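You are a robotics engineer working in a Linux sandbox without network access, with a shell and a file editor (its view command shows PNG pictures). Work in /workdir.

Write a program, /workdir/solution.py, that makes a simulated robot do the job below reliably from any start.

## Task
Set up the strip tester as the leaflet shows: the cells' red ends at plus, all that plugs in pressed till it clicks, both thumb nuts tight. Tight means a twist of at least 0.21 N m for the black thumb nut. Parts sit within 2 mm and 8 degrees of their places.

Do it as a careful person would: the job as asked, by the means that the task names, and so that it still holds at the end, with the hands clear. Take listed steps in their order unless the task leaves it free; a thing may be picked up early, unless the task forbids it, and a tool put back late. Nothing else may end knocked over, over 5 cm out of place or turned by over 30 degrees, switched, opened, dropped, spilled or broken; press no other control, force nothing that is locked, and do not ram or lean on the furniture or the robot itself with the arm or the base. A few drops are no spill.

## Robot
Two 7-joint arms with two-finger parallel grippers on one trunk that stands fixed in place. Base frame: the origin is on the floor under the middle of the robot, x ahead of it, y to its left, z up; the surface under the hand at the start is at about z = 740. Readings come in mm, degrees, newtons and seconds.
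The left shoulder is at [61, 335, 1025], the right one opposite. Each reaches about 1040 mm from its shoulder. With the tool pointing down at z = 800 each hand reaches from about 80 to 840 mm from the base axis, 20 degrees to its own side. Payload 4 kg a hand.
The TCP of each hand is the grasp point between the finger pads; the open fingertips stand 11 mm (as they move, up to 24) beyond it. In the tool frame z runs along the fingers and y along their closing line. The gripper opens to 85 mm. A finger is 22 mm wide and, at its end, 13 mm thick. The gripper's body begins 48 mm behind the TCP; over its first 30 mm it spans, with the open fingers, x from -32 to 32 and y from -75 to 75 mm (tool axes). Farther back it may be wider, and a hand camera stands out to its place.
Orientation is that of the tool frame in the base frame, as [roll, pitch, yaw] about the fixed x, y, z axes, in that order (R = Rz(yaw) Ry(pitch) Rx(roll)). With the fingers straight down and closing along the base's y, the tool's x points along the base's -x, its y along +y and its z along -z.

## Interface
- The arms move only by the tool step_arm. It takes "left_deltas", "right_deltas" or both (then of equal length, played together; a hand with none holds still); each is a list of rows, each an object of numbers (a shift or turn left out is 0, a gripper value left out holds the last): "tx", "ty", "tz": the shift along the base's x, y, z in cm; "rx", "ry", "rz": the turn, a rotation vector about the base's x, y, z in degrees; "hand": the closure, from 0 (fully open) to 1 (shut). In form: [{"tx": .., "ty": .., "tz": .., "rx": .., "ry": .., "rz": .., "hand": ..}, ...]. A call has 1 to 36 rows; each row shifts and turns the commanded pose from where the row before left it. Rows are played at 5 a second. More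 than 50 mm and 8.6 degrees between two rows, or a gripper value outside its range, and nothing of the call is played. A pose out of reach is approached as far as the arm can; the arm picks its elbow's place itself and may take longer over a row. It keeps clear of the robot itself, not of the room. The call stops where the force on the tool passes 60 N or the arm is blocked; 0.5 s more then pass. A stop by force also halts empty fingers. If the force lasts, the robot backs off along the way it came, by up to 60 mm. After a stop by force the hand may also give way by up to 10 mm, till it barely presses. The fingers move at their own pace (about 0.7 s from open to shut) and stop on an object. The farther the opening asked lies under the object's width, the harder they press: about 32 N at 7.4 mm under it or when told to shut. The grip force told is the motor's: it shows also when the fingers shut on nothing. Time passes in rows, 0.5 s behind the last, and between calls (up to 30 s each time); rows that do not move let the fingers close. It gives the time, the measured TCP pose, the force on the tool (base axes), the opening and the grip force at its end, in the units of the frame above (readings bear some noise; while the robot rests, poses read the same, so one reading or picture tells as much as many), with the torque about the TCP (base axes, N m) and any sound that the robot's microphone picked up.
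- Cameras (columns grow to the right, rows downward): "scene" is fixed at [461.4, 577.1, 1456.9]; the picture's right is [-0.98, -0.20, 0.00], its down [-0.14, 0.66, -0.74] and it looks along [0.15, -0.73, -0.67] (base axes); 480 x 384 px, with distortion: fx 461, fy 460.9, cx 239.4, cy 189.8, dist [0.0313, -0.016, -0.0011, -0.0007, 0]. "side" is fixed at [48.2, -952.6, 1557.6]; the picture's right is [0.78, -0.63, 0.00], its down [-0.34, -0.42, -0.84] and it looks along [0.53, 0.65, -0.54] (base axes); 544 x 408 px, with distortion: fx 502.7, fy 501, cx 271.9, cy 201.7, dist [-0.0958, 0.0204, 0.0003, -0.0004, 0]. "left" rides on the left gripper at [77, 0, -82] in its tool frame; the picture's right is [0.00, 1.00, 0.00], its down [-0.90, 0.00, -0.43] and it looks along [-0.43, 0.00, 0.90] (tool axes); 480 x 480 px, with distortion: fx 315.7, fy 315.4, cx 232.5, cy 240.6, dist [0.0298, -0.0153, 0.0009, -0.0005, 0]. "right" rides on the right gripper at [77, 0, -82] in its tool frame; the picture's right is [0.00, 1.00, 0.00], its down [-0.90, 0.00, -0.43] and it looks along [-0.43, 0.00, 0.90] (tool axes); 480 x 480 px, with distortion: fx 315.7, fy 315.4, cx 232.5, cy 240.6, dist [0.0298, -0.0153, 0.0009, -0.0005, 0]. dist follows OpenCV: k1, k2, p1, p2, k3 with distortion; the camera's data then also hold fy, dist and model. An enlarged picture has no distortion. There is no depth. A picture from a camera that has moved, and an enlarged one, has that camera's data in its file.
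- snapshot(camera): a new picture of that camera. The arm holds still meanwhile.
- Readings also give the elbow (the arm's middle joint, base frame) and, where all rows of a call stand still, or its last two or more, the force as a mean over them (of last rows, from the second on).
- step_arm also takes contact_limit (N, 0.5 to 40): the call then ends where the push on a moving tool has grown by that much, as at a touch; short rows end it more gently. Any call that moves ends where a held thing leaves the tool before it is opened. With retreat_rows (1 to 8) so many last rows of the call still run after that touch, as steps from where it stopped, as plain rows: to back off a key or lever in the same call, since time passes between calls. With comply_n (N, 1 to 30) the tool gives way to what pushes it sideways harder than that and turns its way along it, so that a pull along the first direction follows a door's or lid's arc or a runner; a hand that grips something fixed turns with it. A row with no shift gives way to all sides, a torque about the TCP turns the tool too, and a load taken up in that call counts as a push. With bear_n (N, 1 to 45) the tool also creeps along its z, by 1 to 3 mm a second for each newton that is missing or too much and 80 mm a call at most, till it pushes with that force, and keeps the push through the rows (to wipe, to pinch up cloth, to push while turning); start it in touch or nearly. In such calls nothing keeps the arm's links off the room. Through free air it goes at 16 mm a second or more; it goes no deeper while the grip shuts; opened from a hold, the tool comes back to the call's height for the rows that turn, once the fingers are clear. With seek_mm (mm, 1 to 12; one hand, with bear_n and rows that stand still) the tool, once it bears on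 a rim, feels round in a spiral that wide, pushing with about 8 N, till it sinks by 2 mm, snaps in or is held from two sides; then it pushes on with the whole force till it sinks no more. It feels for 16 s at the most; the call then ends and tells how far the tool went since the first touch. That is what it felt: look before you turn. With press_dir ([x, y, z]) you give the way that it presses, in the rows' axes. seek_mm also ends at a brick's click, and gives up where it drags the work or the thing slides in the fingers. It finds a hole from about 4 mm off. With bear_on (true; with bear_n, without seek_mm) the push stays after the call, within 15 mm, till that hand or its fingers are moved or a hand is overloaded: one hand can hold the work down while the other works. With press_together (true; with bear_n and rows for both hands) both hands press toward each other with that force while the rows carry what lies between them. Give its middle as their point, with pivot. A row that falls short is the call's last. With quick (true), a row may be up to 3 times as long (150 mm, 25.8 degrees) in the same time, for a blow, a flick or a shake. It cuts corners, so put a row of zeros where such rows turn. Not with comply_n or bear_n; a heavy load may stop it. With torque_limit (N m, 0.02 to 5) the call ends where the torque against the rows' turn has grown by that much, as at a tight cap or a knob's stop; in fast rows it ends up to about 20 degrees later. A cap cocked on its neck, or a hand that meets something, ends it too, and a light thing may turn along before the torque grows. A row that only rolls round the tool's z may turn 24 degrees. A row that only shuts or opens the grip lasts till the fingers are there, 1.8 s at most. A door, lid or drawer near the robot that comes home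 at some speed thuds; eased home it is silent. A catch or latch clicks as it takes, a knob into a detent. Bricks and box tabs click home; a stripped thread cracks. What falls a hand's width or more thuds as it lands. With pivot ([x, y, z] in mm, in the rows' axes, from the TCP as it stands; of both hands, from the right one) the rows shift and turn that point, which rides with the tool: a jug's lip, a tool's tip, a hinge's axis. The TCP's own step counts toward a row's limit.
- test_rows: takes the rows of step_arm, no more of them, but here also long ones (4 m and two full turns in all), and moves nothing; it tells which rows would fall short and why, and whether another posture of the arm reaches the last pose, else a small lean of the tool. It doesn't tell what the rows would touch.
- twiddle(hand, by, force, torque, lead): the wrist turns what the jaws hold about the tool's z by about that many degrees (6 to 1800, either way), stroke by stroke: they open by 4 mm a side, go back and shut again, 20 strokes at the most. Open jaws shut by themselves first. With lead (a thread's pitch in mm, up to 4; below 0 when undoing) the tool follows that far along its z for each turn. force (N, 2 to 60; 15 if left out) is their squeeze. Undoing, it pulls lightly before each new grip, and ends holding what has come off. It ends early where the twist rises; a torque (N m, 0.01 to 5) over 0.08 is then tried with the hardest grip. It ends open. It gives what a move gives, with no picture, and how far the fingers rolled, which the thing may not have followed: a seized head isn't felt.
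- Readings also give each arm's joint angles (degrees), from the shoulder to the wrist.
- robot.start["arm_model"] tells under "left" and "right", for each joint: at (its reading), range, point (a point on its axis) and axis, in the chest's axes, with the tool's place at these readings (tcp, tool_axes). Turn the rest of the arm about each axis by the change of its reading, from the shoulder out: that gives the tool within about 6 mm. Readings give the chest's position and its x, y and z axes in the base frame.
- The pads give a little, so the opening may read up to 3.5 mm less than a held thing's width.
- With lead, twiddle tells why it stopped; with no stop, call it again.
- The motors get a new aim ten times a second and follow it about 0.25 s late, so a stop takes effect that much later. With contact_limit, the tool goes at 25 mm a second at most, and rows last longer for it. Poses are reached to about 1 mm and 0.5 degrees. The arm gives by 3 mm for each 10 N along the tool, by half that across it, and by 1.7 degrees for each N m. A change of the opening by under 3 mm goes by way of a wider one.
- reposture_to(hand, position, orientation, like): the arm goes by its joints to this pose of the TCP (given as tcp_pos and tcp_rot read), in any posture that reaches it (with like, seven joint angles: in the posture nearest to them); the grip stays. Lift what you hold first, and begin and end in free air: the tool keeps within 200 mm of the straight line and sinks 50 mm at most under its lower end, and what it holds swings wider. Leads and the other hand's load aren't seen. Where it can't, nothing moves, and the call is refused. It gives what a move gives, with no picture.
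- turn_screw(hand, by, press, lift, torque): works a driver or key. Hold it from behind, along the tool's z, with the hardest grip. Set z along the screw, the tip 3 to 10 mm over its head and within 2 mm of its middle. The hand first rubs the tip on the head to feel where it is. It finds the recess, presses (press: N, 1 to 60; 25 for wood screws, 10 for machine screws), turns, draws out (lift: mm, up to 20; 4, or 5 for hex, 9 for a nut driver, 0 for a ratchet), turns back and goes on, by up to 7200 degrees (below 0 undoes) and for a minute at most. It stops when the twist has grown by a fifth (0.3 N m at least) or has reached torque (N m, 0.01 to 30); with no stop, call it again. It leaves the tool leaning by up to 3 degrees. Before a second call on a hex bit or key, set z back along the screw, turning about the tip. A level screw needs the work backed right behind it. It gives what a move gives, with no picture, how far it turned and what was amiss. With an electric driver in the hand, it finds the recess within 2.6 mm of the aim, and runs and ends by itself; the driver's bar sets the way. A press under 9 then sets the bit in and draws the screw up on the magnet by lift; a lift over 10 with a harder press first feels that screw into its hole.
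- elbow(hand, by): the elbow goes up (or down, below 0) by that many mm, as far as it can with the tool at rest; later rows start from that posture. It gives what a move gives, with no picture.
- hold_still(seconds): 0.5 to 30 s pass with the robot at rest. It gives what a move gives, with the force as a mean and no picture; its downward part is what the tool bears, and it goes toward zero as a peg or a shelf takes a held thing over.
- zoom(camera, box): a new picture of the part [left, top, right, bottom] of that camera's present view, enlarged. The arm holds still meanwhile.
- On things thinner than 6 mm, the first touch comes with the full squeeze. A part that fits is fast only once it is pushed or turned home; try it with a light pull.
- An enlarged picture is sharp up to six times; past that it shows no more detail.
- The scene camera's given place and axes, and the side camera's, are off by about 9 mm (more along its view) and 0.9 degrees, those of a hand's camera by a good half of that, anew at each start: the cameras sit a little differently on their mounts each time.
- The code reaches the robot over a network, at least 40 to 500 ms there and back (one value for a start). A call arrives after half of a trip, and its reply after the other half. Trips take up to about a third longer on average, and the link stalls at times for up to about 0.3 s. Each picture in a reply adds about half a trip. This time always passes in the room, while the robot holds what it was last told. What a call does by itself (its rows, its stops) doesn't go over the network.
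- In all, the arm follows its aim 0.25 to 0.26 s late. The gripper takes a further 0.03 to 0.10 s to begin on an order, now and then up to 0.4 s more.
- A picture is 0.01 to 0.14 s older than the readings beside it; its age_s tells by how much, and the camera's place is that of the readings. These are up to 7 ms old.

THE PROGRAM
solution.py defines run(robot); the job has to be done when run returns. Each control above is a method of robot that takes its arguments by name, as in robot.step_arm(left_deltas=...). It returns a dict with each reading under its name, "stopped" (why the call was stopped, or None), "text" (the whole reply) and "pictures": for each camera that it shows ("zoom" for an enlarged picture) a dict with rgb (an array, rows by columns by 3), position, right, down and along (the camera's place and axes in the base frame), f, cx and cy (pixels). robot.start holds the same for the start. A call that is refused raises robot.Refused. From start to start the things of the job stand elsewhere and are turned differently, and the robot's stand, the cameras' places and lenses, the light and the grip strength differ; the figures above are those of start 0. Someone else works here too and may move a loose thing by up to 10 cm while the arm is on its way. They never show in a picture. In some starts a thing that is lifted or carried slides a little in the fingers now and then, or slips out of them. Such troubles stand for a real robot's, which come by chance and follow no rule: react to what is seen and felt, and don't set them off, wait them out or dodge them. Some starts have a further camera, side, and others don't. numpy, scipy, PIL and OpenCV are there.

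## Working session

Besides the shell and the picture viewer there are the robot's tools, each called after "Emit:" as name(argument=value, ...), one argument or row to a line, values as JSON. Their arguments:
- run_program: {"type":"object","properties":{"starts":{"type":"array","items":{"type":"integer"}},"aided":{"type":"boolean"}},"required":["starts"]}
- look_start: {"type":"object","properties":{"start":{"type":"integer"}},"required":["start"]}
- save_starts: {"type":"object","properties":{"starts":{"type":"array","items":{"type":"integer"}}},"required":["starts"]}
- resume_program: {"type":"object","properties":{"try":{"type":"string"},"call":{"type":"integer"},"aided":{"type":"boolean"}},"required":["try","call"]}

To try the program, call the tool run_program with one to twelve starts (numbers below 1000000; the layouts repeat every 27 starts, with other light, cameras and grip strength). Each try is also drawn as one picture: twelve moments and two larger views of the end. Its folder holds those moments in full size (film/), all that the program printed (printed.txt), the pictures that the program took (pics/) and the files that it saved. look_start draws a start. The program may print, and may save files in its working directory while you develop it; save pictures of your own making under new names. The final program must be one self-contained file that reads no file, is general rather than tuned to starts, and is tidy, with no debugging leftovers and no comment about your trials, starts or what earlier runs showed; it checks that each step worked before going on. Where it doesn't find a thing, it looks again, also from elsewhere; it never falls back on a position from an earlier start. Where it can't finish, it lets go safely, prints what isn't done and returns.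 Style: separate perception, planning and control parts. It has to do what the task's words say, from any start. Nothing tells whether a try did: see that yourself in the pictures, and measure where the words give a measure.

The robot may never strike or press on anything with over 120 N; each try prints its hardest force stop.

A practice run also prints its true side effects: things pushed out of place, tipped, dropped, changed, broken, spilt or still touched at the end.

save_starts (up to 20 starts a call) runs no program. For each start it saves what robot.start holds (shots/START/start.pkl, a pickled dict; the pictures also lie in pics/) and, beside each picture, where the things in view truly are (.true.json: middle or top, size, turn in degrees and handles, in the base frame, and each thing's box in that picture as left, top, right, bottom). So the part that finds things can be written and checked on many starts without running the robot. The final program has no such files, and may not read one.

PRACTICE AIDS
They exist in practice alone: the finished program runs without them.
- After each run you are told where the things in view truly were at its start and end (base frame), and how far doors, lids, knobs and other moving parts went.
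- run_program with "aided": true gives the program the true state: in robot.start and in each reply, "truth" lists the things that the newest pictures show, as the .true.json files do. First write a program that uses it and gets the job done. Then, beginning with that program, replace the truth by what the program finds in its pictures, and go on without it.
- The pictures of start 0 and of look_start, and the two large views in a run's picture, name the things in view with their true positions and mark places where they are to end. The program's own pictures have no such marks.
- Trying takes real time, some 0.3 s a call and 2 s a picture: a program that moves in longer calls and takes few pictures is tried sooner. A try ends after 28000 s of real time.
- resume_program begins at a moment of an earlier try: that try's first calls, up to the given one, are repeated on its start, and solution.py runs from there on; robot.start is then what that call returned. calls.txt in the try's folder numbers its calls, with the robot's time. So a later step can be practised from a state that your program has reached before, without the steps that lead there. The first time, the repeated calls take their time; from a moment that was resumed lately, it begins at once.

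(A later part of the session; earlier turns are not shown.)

```bash
cd /workdir; cat src/p6_parts.py src/p7_bench.py
```

```text
def white_balance(views, tester):
    """Take the colour of the tester's deck as white for each hand's camera."""
    bare = tester.apply(level_grid(np.arange(-22, 12, 4), np.arange(-125, 126, 10), 0).reshape(-1, 3))
    for arm in dict.fromkeys(view.arm for view in views):
        samples = [v.sample(v.rgb, v.project(bare))[v.shows(bare)] for v in views if v.arm is arm]
        arm.white = np.median(np.vstack(samples), 0).astype(np.float32)


class Levels:
    """Edges and colours of several views, laid over each other on level planes.

    Only what really lies at a plane's height comes out sharp on it.
    """

    BINS = 8

    def __init__(self, views, centre, half, cell=1.5):
        self.cell = cell
        self.xs, self.ys = (c + np.arange(-int(h / cell), int(h / cell) + 1) * cell for c, h in zip(centre, half))
        self.base = TABLE + 15
        self.flat = [self.flatten(view) for view in views]
        self.cache = {}

    def flatten(self, view):
        """The view's edge directions, colours and cover on the base plane."""
        grid = level_grid(self.xs, self.ys, self.base)
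        pixels, eye = view.project(grid), view.pose.p
        cover = view.sample(view.clear, pixels, cv2.INTER_NEAREST) * (angle_between(grid - eye, -UP) < 56)
        cover = cv2.erode(cover.astype(np.float32), np.ones((5, 5)))
        blur = 0.45 * self.cell * view.focal[0] / (eye[2] - self.base)
        colours = view.sample(cv2.GaussianBlur(view.colours, (0, 0), blur), pixels)
        channels = cv2.transform(colours, np.float32([[1 / 3, 1 / 3, 1 / 3], [1, -1, 0], [0.5, 0.5, -1]]))
        dx, dy = cv2.Sobel(channels, -1, 0, 1, scale=0.25), cv2.Sobel(channels, -1, 1, 0, scale=0.25)
        xx, yy, xy = (cv2.transform(p, np.ones((1, 3), np.float32)) for p in (dx * dx, dy * dy, dx * dy))
        contrast = np.sqrt(xx + yy) / (channels[..., 0] + 0.25) + 1e-6
        strength = contrast / (contrast + 0.06) * (contrast / cv2.dilate(contrast, np.ones((3, 3))))
        weight = strength / (xx + yy + 1e-9)
        return eye, np.dstack([(xx - yy) * weight, 2 * xy * weight, colours, np.ones_like(xx)]) * cover[..., None]

    def remember(self, key, make):
        if key not in self.cache:
            self.cache[key] = make()
        return self.cache[key]

    def plane(self, z):
        def make():
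            total = 0.0
            for eye, image in self.flat:
                zoom = (eye[2] - self.base) / (eye[2] - z)
                row, column = (eye[:2] - [self.xs[0], self.ys[0]]) / self.cell * (1 - zoom)
                total = total + cv2.warpAffine(image, np.array([[zoom, 0, column], [0, zoom, row]]), image.shape[1::-1],
                                               flags=cv2.INTER_LINEAR | cv2.WARP_INVERSE_MAP)
            return total[..., :2] / (total[..., 5:] + 0.3), total[..., 2:5] / (total[..., 5:] + 1e-3)
        return self.remember(z, make)

    def edges(self, z, direction):
        """How strongly an edge runs near each cell, across the direction of that bin, from 0 to 100."""
        def make():
            angle = 2 * np.pi * direction / self.BINS
            response = self.plane(z)[0] @ np.float32([np.cos(angle), np.sin(angle)])
            return (100 * (response + cv2.dilate(response, np.ones((3, 3)))) / 2).astype(np.int16)
        return self.remember((z, direction), make)

    def tint(self, z, tint):
        """How well the colours near each cell fit a tint, from 0 to 100."""
        def make():
            field, colours = self.plane(z)
            likeness = tint.likeness(cv2.blur(colours, (3, 3)))
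            if tint.printed:
                likeness *= np.minimum(cv2.blur(np.linalg.norm(field, axis=2), (9, 9)) / tint.printed, 1) ** 2
            return (100 * likeness).astype(np.int16)
        return self.remember((z, tint), make)

    def mean(self, maps, points):
        """For every cell, the mean of the maps at the points' offsets from it, from 0 to 1."""
        total = np.zeros((len(self.xs), len(self.ys)), np.int16)
        for image, shift in zip(maps, np.round(points[:, :2] / self.cell).astype(int)):
            target, source = (tuple(slice(max(-k, 0), max(n - max(k, 0), 0)) for k, n in zip(s, total.shape)) for s in (shift, -shift))
            total[target] += image[source]
        return total * np.float32(0.01 / len(points))

    def match(self, kind, pose, index):
        """How well a part in this pose fits when its middle is moved over each cell; index picks its edges."""
        def level(point):
            return 3 * round(point[2] / 3)

        score = 1.0
        for group in index:
            points, along = pose.apply(kind.shape.points[group]), kind.shape.tangents[group] @ pose.R.T
            bins = np.round(np.arctan2(along[:, 0], -along[:, 1]) / np.pi * self.BINS).astype(int) % self.BINS
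            score = score * np.maximum(self.mean([self.edges(level(p), b) for p, b in zip(points, bins)], points), 0)
        score = np.sqrt(score)
        for tint, points in kind.tints:
            points = pose.apply(points)
            score *= 0.1 + 0.9 * self.mean([self.tint(level(p), tint) for p in points], points)
        return score

    def candidates(self, kind, rests, count):
        """The likeliest poses of such a part, as (score, pose)."""
        shape, poses = kind.shape, []
        best, which = np.zeros((2, len(self.xs), len(self.ys)), np.float32)
        for rest in rests:
            index = shape.visible_edges(rest.local(rest.apply(shape.centre) + 3000 * UP))[0]
            along = np.abs(shape.tangents[index] @ rest.R.T)
            groups = [index[(along.argmax(1) == axis) & (along[:, 2] < 0.6)] for axis in (0, 1)]
            groups = [group[np.linspace(0, len(group) - 1, 20).astype(int)] for group in groups]
            alike = [Pose(R=rest.R @ R @ rest.R.T) for R in kind.turns.R]
            period = min([p.heading % 360 for p in alike if p.tilt < 1 and abs(p.heading) > 1] + [360])
            for heading in np.linspace(0, period, int(period / min(15, 280 / shape.radius) + 0.9), endpoint=False):
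                poses.append(Pose(R=about_z(heading)) @ rest)
                score = self.match(kind, poses[-1], groups)
                np.copyto(which, len(poses) - 1, where=score > best)
                np.maximum(best, score, out=best)
        apart = np.ones((int(max(12, shape.radius / 3) / self.cell) | 1,) * 2)
        peaks = np.argwhere((best == cv2.dilate(best, apart)) & (best > 0.12))
        peaks = peaks[np.argsort(-best[tuple(peaks.T)])[:count]]
        return [(best[i, j], poses[int(which[i, j])].shifted([self.xs[i], self.ys[j], 0])) for i, j in peaks]


class Part:
    """A thing of some kind, with its pose in the base frame."""

    def __init__(self, kind, pose, score=1.0):
        self.kind, self.pose, self.score = kind, pose, score

    @property
    def centre(self):
        return self.pose.apply(self.kind.shape.centre)

    @property
    def corners(self):
        return self.pose.apply(self.kind.shape.corners)

    def tops(self):
        """Points on its upper surface, one over each whole millimetre of x and y."""
        points = []
        for solid in self.kind.shape.solids:
            corners = self.pose.apply(solid.corners)
            x, y = np.meshgrid(*[np.arange(int(c.min()) - 2, c.max() + 2) for c in corners.T[:2]])
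            points.append(np.c_[x.ravel(), y.ravel(), solid.top(self.pose, x, y).ravel()])
        return np.vstack(points).astype(np.float32)

    @property
    def placed(self):
        return self.kind.shape, self.pose

    def overlaps(self, other):
        return any(a.kind.shape.distance(a.pose.local(b.pose.apply(b.kind.core))).min() < -1.5
                   for a, b in ((self, other), (other, self)))


def views_of(part, views, most=6):
    """The views that show most of a part from not too far aside."""
    corners = part.pose.apply(part.kind.core)
    ranked = [(view.shows(corners).mean() * np.cos(np.radians(angle_between(view.pose.p - part.centre, UP))), view) for view in views]
    return [view for merit, view in sorted(ranked, key=lambda pair: -pair[0])[:most] if merit > 0.35]


def colour_fit(part, views):
    """How well the pictures show the part's colours where it should be, from 0 to 1."""
    fit = 1.0
    for tint, points in part.kind.tints:
        points = part.pose.apply(points)
        colours = [view.sample(cv2.blur(view.colours, (3, 3)), view.project(points))[view.shows(points)] for view in views]
        fit *= tint.likeness(np.vstack(colours)).sum() / max(sum(map(len, colours)), 1)
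    return fit


def settle(part, views, blockers):
    """Refine a rough pose from several views and score it. A part that lies nearly flat is laid flat."""
    kind, views = part.kind, views_of(part, views)
    if len(views) < 2:
        return Part(kind, part.pose, 0.0)
    free = [4, 4, 4, 8, 8, 8] if kind.perches else [3, 3, 1, 2, 2, 8]
    pose = fit_pose(kind.shape, part.pose, views, free, (4, 3, 2, 1.5) if kind.perches else (2, 1.5), blockers=blockers)
    flat = laid_flat(kind, pose)
    pose = fit_pose(kind.shape, flat or pose, views, [2, 2, 0, 0, 0, 4] if flat else free, (1.2, 1), blockers=blockers)
    part = Part(kind, pose)
    part.edge, part.colour = edge_support(kind.shape, pose, views, blockers, 0.7)[0], colour_fit(part, views)
    part.score = part.edge * (0.3 + 0.7 * part.colour)
    return part


def laid_flat(kind, pose):
    """The nearest pose in which the part rests level on the table, or None if it is not close to one."""
    centre = pose.apply(kind.shape.centre)
    for rest in [kind.upright, *kind.tumbles]:
        ups = (kind.turns.R @ rest.R[2]) @ pose.R.T
        up = ups[ups[:, 2].argmax()]
        lift = rest.apply(kind.shape.centre)[2] - centre[2]
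        if abs(lift) < 1.5 and np.radians(angle_between(up, UP)) * kind.shape.radius < 2.0:
            return pose.swung(turn_between(up, UP), centre).raised(lift)
    return None


def find_parts(views, centre, half, wanted, known, tumbled=False):
    """Look in a region for the wanted numbers of parts, by kind, apart from the known things."""
    levels, found = Levels(views, centre, half), []
    blockers = [thing.placed for thing in known if thing.kind is TESTER]
    for kind, count in wanted.items():
        rough = levels.candidates(kind, [kind.upright] + kind.perches + kind.tumbles * tumbled, count + 3)
        for score, pose in rough:
            if score > 0.55 * rough[min(count, len(rough)) - 1][0]:
                found.append(settle(Part(kind, pose), views, blockers))
                found[-1].rough = score
    find_parts.all = found
    parts = []
    for part in sorted(found, key=lambda p: -p.score):
        room = sum(p.kind is part.kind for p in parts) < wanted[part.kind]
        if room and part.score > 0.3 and not any(part.overlaps(other) for other in parts + known):
            parts.append(part)
    return parts
SEARCH_MIDDLE, SEARCH_HALF = (-30, 0, 0), (320, 480)


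def stereo_points(a, b, nearest=110.0, focal=260.0, size=520):
    """Points in space that two views, taken side by side, both show."""
    base = b.pose.p - a.pose.p
    down = unit(np.cross(a.pose.R[:, 2] + b.pose.R[:, 2], base))
    axes = np.c_[unit(base), down, np.cross(unit(base), down)]
    span = 16 * int(focal * np.linalg.norm(base) / nearest / 16 + 1)
    u, v = np.meshgrid(np.arange(size + span, dtype=np.float32), np.arange(size, dtype=np.float32))
    rays = np.dstack([(u - size / 2 - span) / focal, (v - size / 2) / focal, np.ones_like(u)]) @ axes.T
    images, masks, greys = [], [], []
    for view in (a, b):
        pixels = view.project(view.pose.p + rays)
        images.append(view.sample(view.rgb, pixels))
        masks.append(cv2.erode(view.sample(view.clear, pixels, cv2.INTER_NEAREST), np.ones((7, 7))))
        greys.append(cv2.GaussianBlur(images[-1].mean(2, dtype=np.float32), (0, 0), 0.8))
    matcher = cv2.StereoSGBM_create(0, span, 3, 216, 864, 1, 31, 12, 60, 2, cv2.STEREO_SGBM_MODE_HH4)
    shift = matcher.compute(*images).astype(np.float32) / 16
    one, other = greys[0], cv2.remap(greys[1], u - shift, v, cv2.INTER_LINEAR)

    def covariance(p, q):
        return cv2.blur(p * q, (9, 7)) - cv2.blur(p, (9, 7)) * cv2.blur(q, (9, 7))

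    alike = covariance(one, other) / np.sqrt((covariance(one, one) + 4) * (covariance(other, other) + 4))
    shared = masks[0] & cv2.remap(masks[1], u - shift, v, cv2.INTER_NEAREST)
    sure = (shift > 5) & (shared > 0) & (alike > 0.85) & (np.abs(cv2.Sobel(one, -1, 1, 0)) > 24)
    return a.pose.p + rays[sure] * focal * np.linalg.norm(base) / shift[sure, None]


class Bench:
    """What is known to be on the table: the tester, fixtures, loose and fitted parts, and other clutter."""

    LOW, SIZE = np.array([-340, -620]), (760, 1240)

    def __init__(self, tester):
        self.tester = Part(TESTER, tester)
        self.fixtures, self.loose, self.fitted = [], [], []
        self.corner = np.round(tester.p[:2]).astype(int) + self.LOW
        self.clutter = np.zeros(self.SIZE, np.float32)
        self.extent = self.tester.corners[:, :2]

    @property
    def fixed(self):
        return [self.tester, *self.fixtures, *self.fitted]

    def cells(self, points):
        index = np.rint(points[..., :2] - self.corner).astype(np.int32)
        return np.clip(index[..., 0], 0, self.SIZE[0] - 1), np.clip(index[..., 1], 0, self.SIZE[1] - 1)

    def heights(self, things):
        """Map of the things' tops, one cell to a square millimetre."""
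        heights = np.zeros(self.SIZE, np.float32)
        for thing in things:
            points = thing.tops
            np.maximum.at(heights, self.cells(points), points[:, 2])
        return heights

    def map_clutter(self, points):
        """Enter as obstacles the points that stand on the table in clusters and belong to no known thing."""
        points = points[(points[:, 2] > TABLE + 10) & (np.abs(points[:, :2] - self.corner - np.array(self.SIZE) / 2)
                                                       < np.array(self.SIZE) / 2).all(1)]
        points = points[cKDTree(points).query(points, 14)[0][:, -1] < 6]
        known = grown(self.heights(self.fixed + self.loose), 12)
        points = points[known[self.cells(points)] == 0]
        np.maximum.at(self.clutter, self.cells(points), points[:, 2])
        self.clutter = grown(self.clutter, 3)
        _, label, statistics, _ = cv2.connectedComponentsWithStats((self.clutter > 0).astype(np.uint8))
        self.clutter[statistics[label, cv2.CC_STAT_AREA] < 190] = 0
        self.clutter = cv2.erode(self.clutter, np.ones((5, 5)))
        # What stands tall behind the tester is taken to go on rising where the cameras lose sight of it.
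        back = self.clutter[self.cells(self.tester.corners)[0].max():]
        rise = 2.0 * np.arange(len(back))[:, None]
        ramp = np.maximum.accumulate(np.where(back > TABLE + 50, back - rise, -np.inf)) + rise
        ramp = cv2.morphologyEx(np.maximum(ramp, 0).astype(np.float32), cv2.MORPH_CLOSE, np.ones((1, 41)))
        np.maximum(back, np.minimum(ramp - 15, TABLE + 320), out=back)
        unseen = np.abs(np.arange(self.SIZE[1]) + self.LOW[1]) > SEARCH_HALF[1]
        self.clutter[:, unseen] = np.maximum(self.clutter[:, unseen], TABLE + 130)

    def add_loose(self, parts):
        """Enter parts that were found, and take them out of the clutter."""
        self.loose += parts
        self.clutter[(grown(self.heights(parts), 12) > 0) & (self.clutter < TABLE + 50)] = 0
        self.extent = np.vstack([self.extent, *[part.centre[:2] for part in parts]])


def grown(heights, radius, start=0):
    """A height map with everything on it widened by a radius; start is the radius that it has been widened by."""
    for step in range(start, radius):
        heights = cv2.dilate(heights, cv2.getStructuringElement(cv2.MORPH_RECT if step % 5 in (0, 3) else cv2.MORPH_CROSS, (3, 3)))
    return heights
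```

```bash
cd /workdir; cat src/p8_plan.py src/p9_rig.py src/x_survey.py; cat t_plan.py t_bench.py
```

```text
# ======================================================================================
# Planning: grasps, routes and viewpoints
# ======================================================================================

BLOCKED = 60.0
REGRASP = 5.0
STEEPEST_LEAN = 63.0


class Relief:
    """The heights of everything on the bench, for telling how much room the hand has."""

    RADII = np.array([0, 1, 2, 3, 5, 7, 10, 14, 20, 30])

    def __init__(self, bench, without=None):
        self.bench = bench
        things = [thing for thing in bench.fixed + bench.loose if thing is not without]
        heights = np.maximum(bench.heights(things), bench.clutter)
        fragile = grown(bench.heights([thing for thing in bench.fitted if thing.kind.clicks and thing is not without]), 1)
        self.layers = [np.maximum(heights, fragile) + 0.3]
        for inner, outer in zip(self.RADII[:-2], self.RADII[1:-1]):
            self.layers.append(grown(self.layers[-1], outer, inner) + np.float32(0.7 * (outer - inner)))

    def crowding(self, tools, points, pads):
        """The cost of each tool pose for how near it brings the hand to the table and to things."""
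        costs = []
        for first in range(0, len(tools.p), 400):
            world = tools[first:first + 400].apply(points[None])
            height, cells = world[..., 2], self.bench.cells(world)
            pose, point = np.nonzero(height < self.layers[-1][cells])
            near = cells[0][pose, point], cells[1][pose, point]
            room = self.RADII[sum(height[pose, point] >= layer[near] for layer in self.layers)]
            each = np.interp(room - pads[point], [-9, -4, 0, 1, 2, 3, 5, 7, 10, 14], [45, 22, 9, 6, 3, 1.6, 0.7, 0.35, 0.15, 0])
            each[room == 0] = BLOCKED
            cost = 0.004 * np.bincount(pose, each, len(world))
            worst = np.zeros(len(world))
            np.maximum.at(worst, pose, each)
            over_table = (height - 0.4 * pads).min(1) - TABLE
            costs.append(cost + worst + np.interp(over_table, [0.5, 0.9, 1.5, 2.5, 4], [9 * BLOCKED, 4, 1.2, 0.4, 0]))
        return np.concatenate(costs)

    def shortfall(self, tools, points):
        """How far each tool pose must rise for the points that ride with it to pass well over everything."""
        world = tools.apply(points[None])
        return (np.maximum(self.layers[-1][self.bench.cells(world)], TABLE + 14) - world[..., 2]).max(1)


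class Grasps:
    """Ways to hold a part: tool poses in the part's frame, with the widths held and costs for a poor hold."""

    def __init__(self, poses, widths, costs):
        self.poses, self.widths, self.costs = poses, np.asarray(widths, float), np.asarray(costs, float)

    def __getitem__(self, index):
        return Grasps(self.poses[index], self.widths[index], self.costs[index])


def pinch_grasps(kind, pinch):
    """The grasps on one pair of faces, without those that the part's symmetry repeats."""
    middle, half = (pinch.low + pinch.high) / 2, (pinch.high - pinch.low) / 2
    closing, along = np.eye(3)[pinch.axis], np.eye(3)[1 - pinch.axis]
    width, length, height = 2 * half @ closing, half @ along, half[2]
    face = np.array([middle + u * along + v * UP for u in np.linspace(-length, length, int(1.5 * length) + 1)
                     for v in np.linspace(-height, height, int(1.5 * height) + 1)])
    turned, poses = [], []
    for angle, sign in itertools.product(np.radians(np.arange(0, 360, 10)), (1, -1)):
        inward = np.sin(angle) * along - np.cos(angle) * UP
        R = np.c_[np.cross(sign * closing, inward), sign * closing, inward]
        if any(np.abs(alike - R).max((1, 2)).min() < 1e-3 for alike in turned):
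            continue
        turned.append(kind.turns.R @ R)
        depth = height * abs(np.cos(angle)) + min(length, PAD_HALF_WIDTH + 2) * abs(np.sin(angle))
        for slide in pinch.slides:
            past = (slide - np.clip(slide, -length, length)) * np.sin(angle)
            poses += [Pose(middle + slide * along + (tip - past - fingertip(width)) * inward, R)
                      for tip in np.linspace(-0.5 * depth, depth + 6, 11)]
    poses = Pose.stack(poses)
    on_pad = poses.inverse().apply(face[None])
    short = fingertip(width) - on_pad[..., 2]
    touch = np.clip(np.minimum(np.minimum(short, 34 - short), PAD_HALF_WIDTH - np.abs(on_pad[..., 0])) / 3, 0, 1) + 1e-9
    centre = touch @ face / touch.sum(1, keepdims=True)
    hold = np.minimum(touch.sum(1) / (0.75 * touch.sum(1).max()), 1)
    lopsided = np.abs((centre - kind.shape.centre) @ along) / (5 + 0.45 * length)
    points, pads = hand_points(round(width + 2))
    near = np.flatnonzero(points[:, 2] > -95)[::3]
    usable = hold > 0.18
    room = kind.shape.distance(poses[usable].apply(points[None, near])) - 0.5 * pads[near]
    usable[usable] = room.min(1) > 0
    return Grasps(poses, np.full(len(hold), width), 4 * (1 - hold) ** 3 + lopsided ** 2)[usable]


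@functools.lru_cache(maxsize=None)
def grasps_of(kind):
    sets = [pinch_grasps(kind, pinch) for pinch in kind.pinches]
    poses = Pose(np.vstack([grasps.poses.p for grasps in sets]), np.vstack([grasps.poses.R for grasps in sets]))
    return Grasps(poses, np.concatenate([grasps.widths for grasps in sets]), np.concatenate([grasps.costs for grasps in sets]))


def stances(arm, kind, pose, grasps, relief, fitting=False, rough=False):
    """For each grasp, the cost and tool pose of the arm's best way to hold a part that has this pose.

    fitting is true where the pose is the part's place on the tester. rough checks fewer points of the hand.
    """
    tools = (pose @ kind.turns)[:, None] @ grasps.poses[None]
    costs = np.full(tools.p.shape[:2], np.inf)
    index = np.nonzero(tools.R[..., 2, 2] < -np.cos(np.radians(STEEPEST_LEAN)))
    if len(index[0]):
        rise, centre = kind.lead + 4 if fitting else 10, pose.apply(kind.shape.centre)
        pivot = np.r_[centre[:2], pose.apply(kind.shape.corners)[:, 2].min()] if fitting else centre
        raised, tipped = arm.eased(tools[index].raised(rise), pivot + rise * UP)
        tool = raised.raised(-rise)
        cost = (arm.strain(raised) + np.where(tipped < (9 if fitting else 12), (tipped / (2 if fitting else 3)) ** 2, np.inf)
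                + (angle_between(tool.R[..., 2], -UP) / 45) ** 2 + np.abs(arm.posture(tool)[2] - arm.joints[6]) / 700)
        for stride in (23, 5) if rough else (23, 1):
            crowding = np.zeros(len(cost))
            for width in np.unique(grasps.widths):
                chosen = np.isfinite(cost) & (grasps.widths[index[1]] == width)
                if chosen.any():
                    points, pads = hand_points(round(width + 6), round(width))
                    crowding[chosen] = relief.crowding(tool[chosen], points[::stride], pads[::stride])
            cost[crowding > 2 * BLOCKED] = np.inf
        costs[index], tools.p[index], tools.R[index] = cost + crowding, tool.p, tool.R
    best = costs.argmin(0), np.arange(costs.shape[1])
    return costs[best], tools[best]


class Move:
    """One carry: the arm, the part, the tool pose and width to take it with, and where it goes."""

    def __init__(self, cost, arm, part, pick, width, goal, fitting):
        self.cost, self.arm, self.part, self.pick, self.width = cost, arm, part, pick, width
        self.goal, self.fitting = goal, fitting


def cheapest(moves):
    return min((move for move in moves if move and np.isfinite(move.cost)), key=lambda move: move.cost, default=None)


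def direct_move(bench, arms, parts, goals, busy, fitting=True, guise=None):
    """The cheapest move that takes one of the parts straight to one of the goals, or None.

    busy is the arm that is at work already. guise is a pose and grasps to use in place of the part's own.
    """
    kind, moves = parts[0].kind, []
    relief = Relief(bench, parts[0] if len(parts) == 1 else None)
    grasps = guise[1] if guise else grasps_of(kind)
    puts = {arm: np.array([stances(arm, kind, goal, grasps, relief, fitting)[0] for goal in goals]) + grasps.costs
            for arm in arms}
    for part in parts:
        relief = Relief(bench, part)
        for arm, put in puts.items():
            useful = np.flatnonzero(put.min(0) < min(put.min() + 20, 3 * BLOCKED))
            if len(useful):
                costs, picks = stances(arm, kind, guise[0] if guise else part.pose, grasps[useful], relief)
                costs = costs + put[:, useful] + 0.6 * (arm is not busy)
                goal, best = np.unravel_index(costs.argmin(), costs.shape)
                moves.append(Move(costs[goal, best], arm, part, picks[best], grasps.widths[useful[best]], goals[goal], fitting))
    return cheapest(moves)


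def guises(part):
    """Poses near the part's own, with grasps that would hold it askew: enough to fetch it out of a tight place."""
    kind, found = part.kind, []
    for pinch in kind.pinches:
        axis = part.pose.R[:, pinch.axis]
        grasps = grasps_of(kind)[np.abs(grasps_of(kind).poses.R[:, pinch.axis, 1]) > 0.9]
        poses = [part.pose.swung(about_z(angle), part.centre) for angle in (-28, -20, -12, 12, 20, 28)] * (len(kind.turns.p) < 3)
        if 0.07 < abs(axis[2]) < 0.6:
            level = part.pose.swung(turn_between(axis, unit(axis * [1, 1, 0])), part.centre)
            poses.append(level.raised(max(part.corners[:, 2].min(), TABLE) - level.apply(kind.shape.corners)[:, 2].min()))
        for pose in poses:
            across = (part.corners - pose.apply((pinch.low + pinch.high) / 2)) @ pose.R[:, pinch.axis]
            width = max(2 * np.abs(across).max(), grasps.widths[0])
            if width < grasps.widths[0] + 14:
                found.append((pose, Grasps(grasps.poses, np.full(len(grasps.costs), width), grasps.costs + 4)))
    return found


def free_spots(bench, part, count=3):
    """The roomiest places on the table, among the things on it, for putting a part down."""
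    things = [thing for thing in bench.fixed + bench.loose if thing is not part]
    free = np.maximum(bench.heights(things), bench.clutter) == 0
    within = np.zeros(bench.SIZE, np.uint8)
    cv2.fillConvexPoly(within, cv2.convexHull(np.stack(bench.cells(bench.extent)[::-1], 1)), 1)
    room = np.minimum(cv2.distanceTransform(free.astype(np.uint8), cv2.DIST_L2, 3),
                      cv2.distanceTransform(within, cv2.DIST_L2, 3) * 2 + 15 * within)
    places = np.moveaxis(np.indices(bench.SIZE), 0, -1) + bench.corner
    merit = np.minimum(room, 55) - 0.04 * np.linalg.norm(places - bench.tester.pose.apply([-170, 0, 0])[:2], axis=2)
    spots = []
    for _ in range(count):
        spots.append(places[np.unravel_index(merit.argmax(), merit.shape)])
        merit[np.linalg.norm(places - spots[-1], axis=2) < 110] = -np.inf
    return spots


def rest_poses(bench, part, relief):
    """Poses on free parts of the table in which a part could be put down."""
    kind, poses = part.kind, []
    tumbled = (part.pose @ kind.turns).tilt.min() > 45
    for spot, rest in itertools.product(free_spots(bench, part), [kind.upright] + kind.tumbles * int(tumbled)):
        alike = []
        for heading in range(0, 360, 30):
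            pose = Pose([*spot, 0], about_z(heading)) @ rest
            new = not any(np.abs(R - pose.R).max((1, 2)).min() < 1e-3 for R in alike)
            if new and (relief.layers[4][bench.cells(pose.apply(kind.shape.points))] < TABLE).all():
                alike.append(pose.R @ kind.turns.R)
                poses.append(pose)
    return poses


def staged_move(bench, arms, part, goals, busy):
    """The first move of the cheapest way to a goal on which the part is put down and taken anew, or None."""
    kind, relief = part.kind, Relief(bench, part)
    rests = rest_poses(bench, part, relief)
    if not rests:
        return None
    grasps = grasps_of(kind)[::2]

    def holds(pose, **options):
        return np.concatenate([stances(arm, kind, pose, grasps, relief, **options)[0] + grasps.costs / 2 for arm in arms])

    def first_move(guise):
        costs = (between + holds(guise[0] if guise else part.pose)).min(1) + onward
        moves = []
        for index in np.argsort(costs)[:2]:
            move = np.isfinite(costs[index]) and direct_move(bench, arms, [part], [rests[index]], busy, False, guise)
            if move:
                move.cost += onward[index]
                moves.append(move)
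        return cheapest(moves)

    between = np.array([holds(rest, rough=True) for rest in rests])
    onward = (between + np.min([holds(goal, fitting=True) for goal in goals], axis=0)).min(1) + REGRASP
    onward = np.minimum(onward, (between + (between + onward[:, None]).min(0)).min(1) + REGRASP)
    move = first_move(None)
    if move and move.cost < onward.min() + 14:
        return move
    return cheapest([move, *map(first_move, guises(part))])


def best_move(bench, arms, parts, goals, busy):
    """The next move toward getting one of the parts to one of the goals, or None."""
    move = direct_move(bench, arms, parts, goals, busy)
    if move and move.cost < 10:
        return move
    return cheapest([move, *[staged_move(bench, arms, part, goals, busy) for part in parts[:2]]])
# ======================================================================================
# Control: motions and pictures
# ======================================================================================

class Rig:
    """Sends motions to the robot, takes pictures, and keeps the readings and the sounds heard."""

    def __init__(self, robot):
        self.robot = robot
        self.arms = [Arm(name, robot.start) for name in ("left", "right")]
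        self.sounds = []

    def call(self, control, **arguments):
        reply = getattr(self.robot, control)(**arguments)
        for arm in self.arms:
            arm.read(reply)
        for line in reply["text"].splitlines():
            if line.startswith("heard:"):
                self.sounds += [sound.strip() for sound in line[6:].split(",")]
        return reply

    def follow(self, arm, poses, opening=None, **options):
        """Move through the poses, one row each. Gives why the motion was stopped, or None."""
        rows = [dict(zip(("tx", "ty", "tz", "rx", "ry", "rz"), map(float, [*(b.p - a.p) / 10, *turn_vector(b.R @ a.R.T)])))
                for a, b in zip([arm.aim, *poses], poses)]
        if opening is not None:
            rows[0]["hand"] = float(np.clip(1 - opening / FULL_OPENING, 0, 1))
        for first in range(0, len(rows), 36):
            stopped = self.call("step_arm", **{f"{arm.name}_deltas": rows[first:first + 36]}, **options)["stopped"]
            if stopped:
                break
        arm.settle(None if stopped or "bear_n" in options else poses[-1])
        return stopped

    def glide(self, arm, goals, opening=None):
        """Move through free air by way of the goals."""
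        path, roll = [arm.aim], arm.joints[6]
        for goal in goals:
            poses, roll = arm.glide(path[-1], goal, roll)
            path += [arm.drawn_in(pose) for pose in poses]
        return self.follow(arm, in_rows(path) + path[-1:], opening)

    def picture(self, arm, centre=None, radius=None):
        """A picture by a hand's camera: the whole view, or enlarged to a radius about a point."""
        corner, size = np.zeros(2), PICTURE_SIZE
        if centre is not None:
            seen = (arm.pose @ arm.camera).local(centre)
            size = int(np.clip(2 * arm.focal * radius / max(seen[2], 1.0), 80, PICTURE_SIZE))
            corner = np.clip(seen[:2] / max(seen[2], 1.0) * arm.focal + arm.principal - size / 2, 0, PICTURE_SIZE - size)
        left, top = map(int, corner)
        return View(self.robot.zoom(camera=arm.name, box=[left, top, left + size, top + size])["pictures"]["zoom"], arm)
import pickle,time
def run(robot):
    rig=Rig(robot);log=[];f=open('log.txt','w');np.set_printoptions(suppress=True,precision=1,linewidth=200)
    T=rough_tester([View(p) for p in robot.start['pictures'].values()])
    park=lambda a:Pose([380,a.side*470,1030],tool_axes(a.side*70))
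    def shot(arm,tag,*a):
        v=rig.picture(arm,*a);log.append(dict(tag=tag,hand=arm.name,p=arm.pose.p,R=arm.pose.R,w=arm.opening,pic=dict(rgb=v.rgb,position=v.told.p,right=v.told.R[:,0],down=v.told.R[:,1],along=v.told.R[:,2],f=v.focal[0],cx=v.centre[0],cy=v.centre[1])))
        print(arm.name,arm.pose.p,np.round(arm.posture(arm.pose)),arm.joints,round(arm.swivel),v.told_tool.p-arm.pose.p,file=f)
    rig.glide(rig.arms[1],[park(rig.arms[1])])
    for arm in rig.arms:
        s=arm.side
        for eye,yaw,lean in [((-225,y,306),25,0) for y in(270,160,50)]+[((-10,130,230),90,0)]+[((10,y,306),165,20) for y in(50,160,270)]:
            R=tool_axes(s*yaw,(lean,0));g=Pose(T.apply([eye[0],s*eye[1],eye[2]])-R@CAMERA_MOUNT.p,R)
            if yaw==90:
                for l in range(0,40,4):
                    R=tool_axes(s*yaw,(l,0));g=Pose(T.apply([0,-10,0])-240*R@[-.3,0,.954]-R@CAMERA_MOUNT.p,R)
                    if arm.strain(g)<1:break
            st=rig.glide(arm,[g])
            if st:print(st,file=f)
            if yaw==90: shot(arm,'cal',T.apply([0,-20,0]),130)
            else: shot(arm,'survey')
        P=T.apply([150,s*270,0]);best=[]
        for yaw in range(-180,180,20):
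            for lean in [(0,0)]+[(c*np.cos(b),c*np.sin(b)) for c in(12,24,36) for b in np.radians(np.arange(0,360,30))]:
                R=tool_axes(yaw,lean);d=R@[-.26,0,.966]
                g=Pose(P-d*420-R@CAMERA_MOUNT.p,R);g2=g.shifted(50*R[:,1])
                if g.p[2]<950 or max(g.p[0],g2.p[0])>T.p[0]+20: continue
                best.append((arm.strain(g)+arm.strain(g2)+(angle_between(d,[.5,0,-.87])/15)**2+abs(arm.posture(g)[2]-arm.joints[6])/120,len(best),g,g2))
        for g in min(best)[2:]:
            rig.glide(arm,[g]);shot(arm,'scout')
        rig.glide(arm,[park(arm)])
        print('park',arm.joints,round(arm.swivel),file=f)
        if arm.swivel>25:
            r=rig.call('elbow',hand=arm.name,by=200);print('elbow',arm.joints,round(arm.swivel),r['t'],r['text'][-200:],file=f);arm.settle(None)
    pickle.dump(log,open('log.pkl','wb'));f.close()
exec(open('t_bench.py').read().rsplit("if __name__",1)[0])
def frontier(step,todo):
    if step[0][0] is not BLOCK or len(todo)==len(step):return todo
    i=[step.index(t) for t in step if t not in todo]
    return [t for t in todo if step.index(t) in(min(i)-1,max(i)+1)]
for k in sys.argv[1:]:
    b,arms=make_bench(k);T=b.tester.pose;busy=None;t0=time.time();print('layout',k,T.p[:2].round(),end=': ')
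    for step in LEAFLET:
        todo=list(step);n=0
        while todo and n<12:
            n+=1;fr=frontier(step,todo);kind=fr[0][0]
            if kind is BLOCK and len(todo)==6: fr=[min(todo,key=lambda t:abs((T@t[1]).p[1]))]
            fr=[t for t in fr if t[0] is kind];goals=[T@t[1] for t in fr]
            m=best_move(b,arms,[p for p in b.loose if p.kind is kind],goals,busy)
            if m is None: print('NONE',kind.name);break
            busy=m.arm;b.loose.remove(m.part)
            g=m.part.pose.inverse()@m.pick
            from copy import copy
            gs=grasps_of(kind);al=(Pose.stack([m.part.pose])[0]@kind.turns)[:,None]@gs.poses[None];d=np.linalg.norm(al.p-m.pick.p,axis=-1)+np.abs(al.R-m.pick.R).sum((-1,-2))*10
            gi=np.unravel_index(d.argmin(),d.shape);c,tl=stances(m.arm,kind,m.goal,gs[[gi[1]]],Relief(b),m.fitting);tip=((tl[0]@gs.poses[gi[1]].inverse())@kind.turns).tilt.min()
            if m.cost>9: print(f"[put{c[0]:.0f} q{gs.costs[gi[1]]:.1f} tip{tip:.0f} lean{angle_between(tl.R[0,:,2],-UP):.0f}]",end='')
            print(f"{kind.name.split()[-1][:3]}{m.arm.name[0].upper()}{'' if m.fitting else '*'}{m.cost:.1f}/{angle_between(m.pick.R[:,2],-UP):.0f}°w{m.width:.0f}",end=' ',flush=True)
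            if m.fitting: b.fitted.append(Part(kind,m.goal));todo.remove(fr[goals.index(m.goal)])
            else: b.loose.append(Part(kind,m.goal))
    print(round(time.time()-t0),'s')
exec(open('t_det.py').read().split("if __name__")[0])
BY={k.name:k for k in [*KINDS,*HOLDERS]}
def make_bench(k):
    s,T,arms,V=pickle.load(open(f'cal/{k}.pkl','rb'));b=Bench(T)
    P=[Part(BY[n],Pose(p,R)) for n,p,R in pickle.load(open(f'cal/parts{k}.pkl','rb'))]
    b.fixtures=[p for p in P if p.kind in HOLDERS];b.add_loose([p for p in P if p.kind not in HOLDERS])
    if not os.path.exists(f'cal/cloud{k}.npy'):
        S=[v for v in V if v.tag=='survey'];C=[v for v in V if v.tag=='scout']
        np.save(f'cal/cloud{k}.npy',np.vstack([stereo_points(a,c) for a,c in [(S[i],S[i+1]) for i in(0,1,3,4,6,7,9,10)]+list(zip(C[::2],C[1::2]))]))
    b.map_clutter(np.load(f'cal/cloud{k}.npy'));return b,list(arms.values())
def show(b):
    H=Relief(b).layers[0];im=cv2.applyColorMap(np.clip(np.sqrt(np.maximum(H-740,0))*14,0,255).astype('u1'),cv2.COLORMAP_TURBO)*(H>700)[...,None].astype('u1')
    return im[::-1,::-1].copy()
if __name__=='__main__':
    o=[]
    for k in sys.argv[1:]:
        t0=time.time();b,arms=make_bench(k);t1=time.time();o.append(show(b));print(t1-t0,time.time()-t1)
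    montage(o,'v/a.png',2,.62,sys.argv[1:])
```

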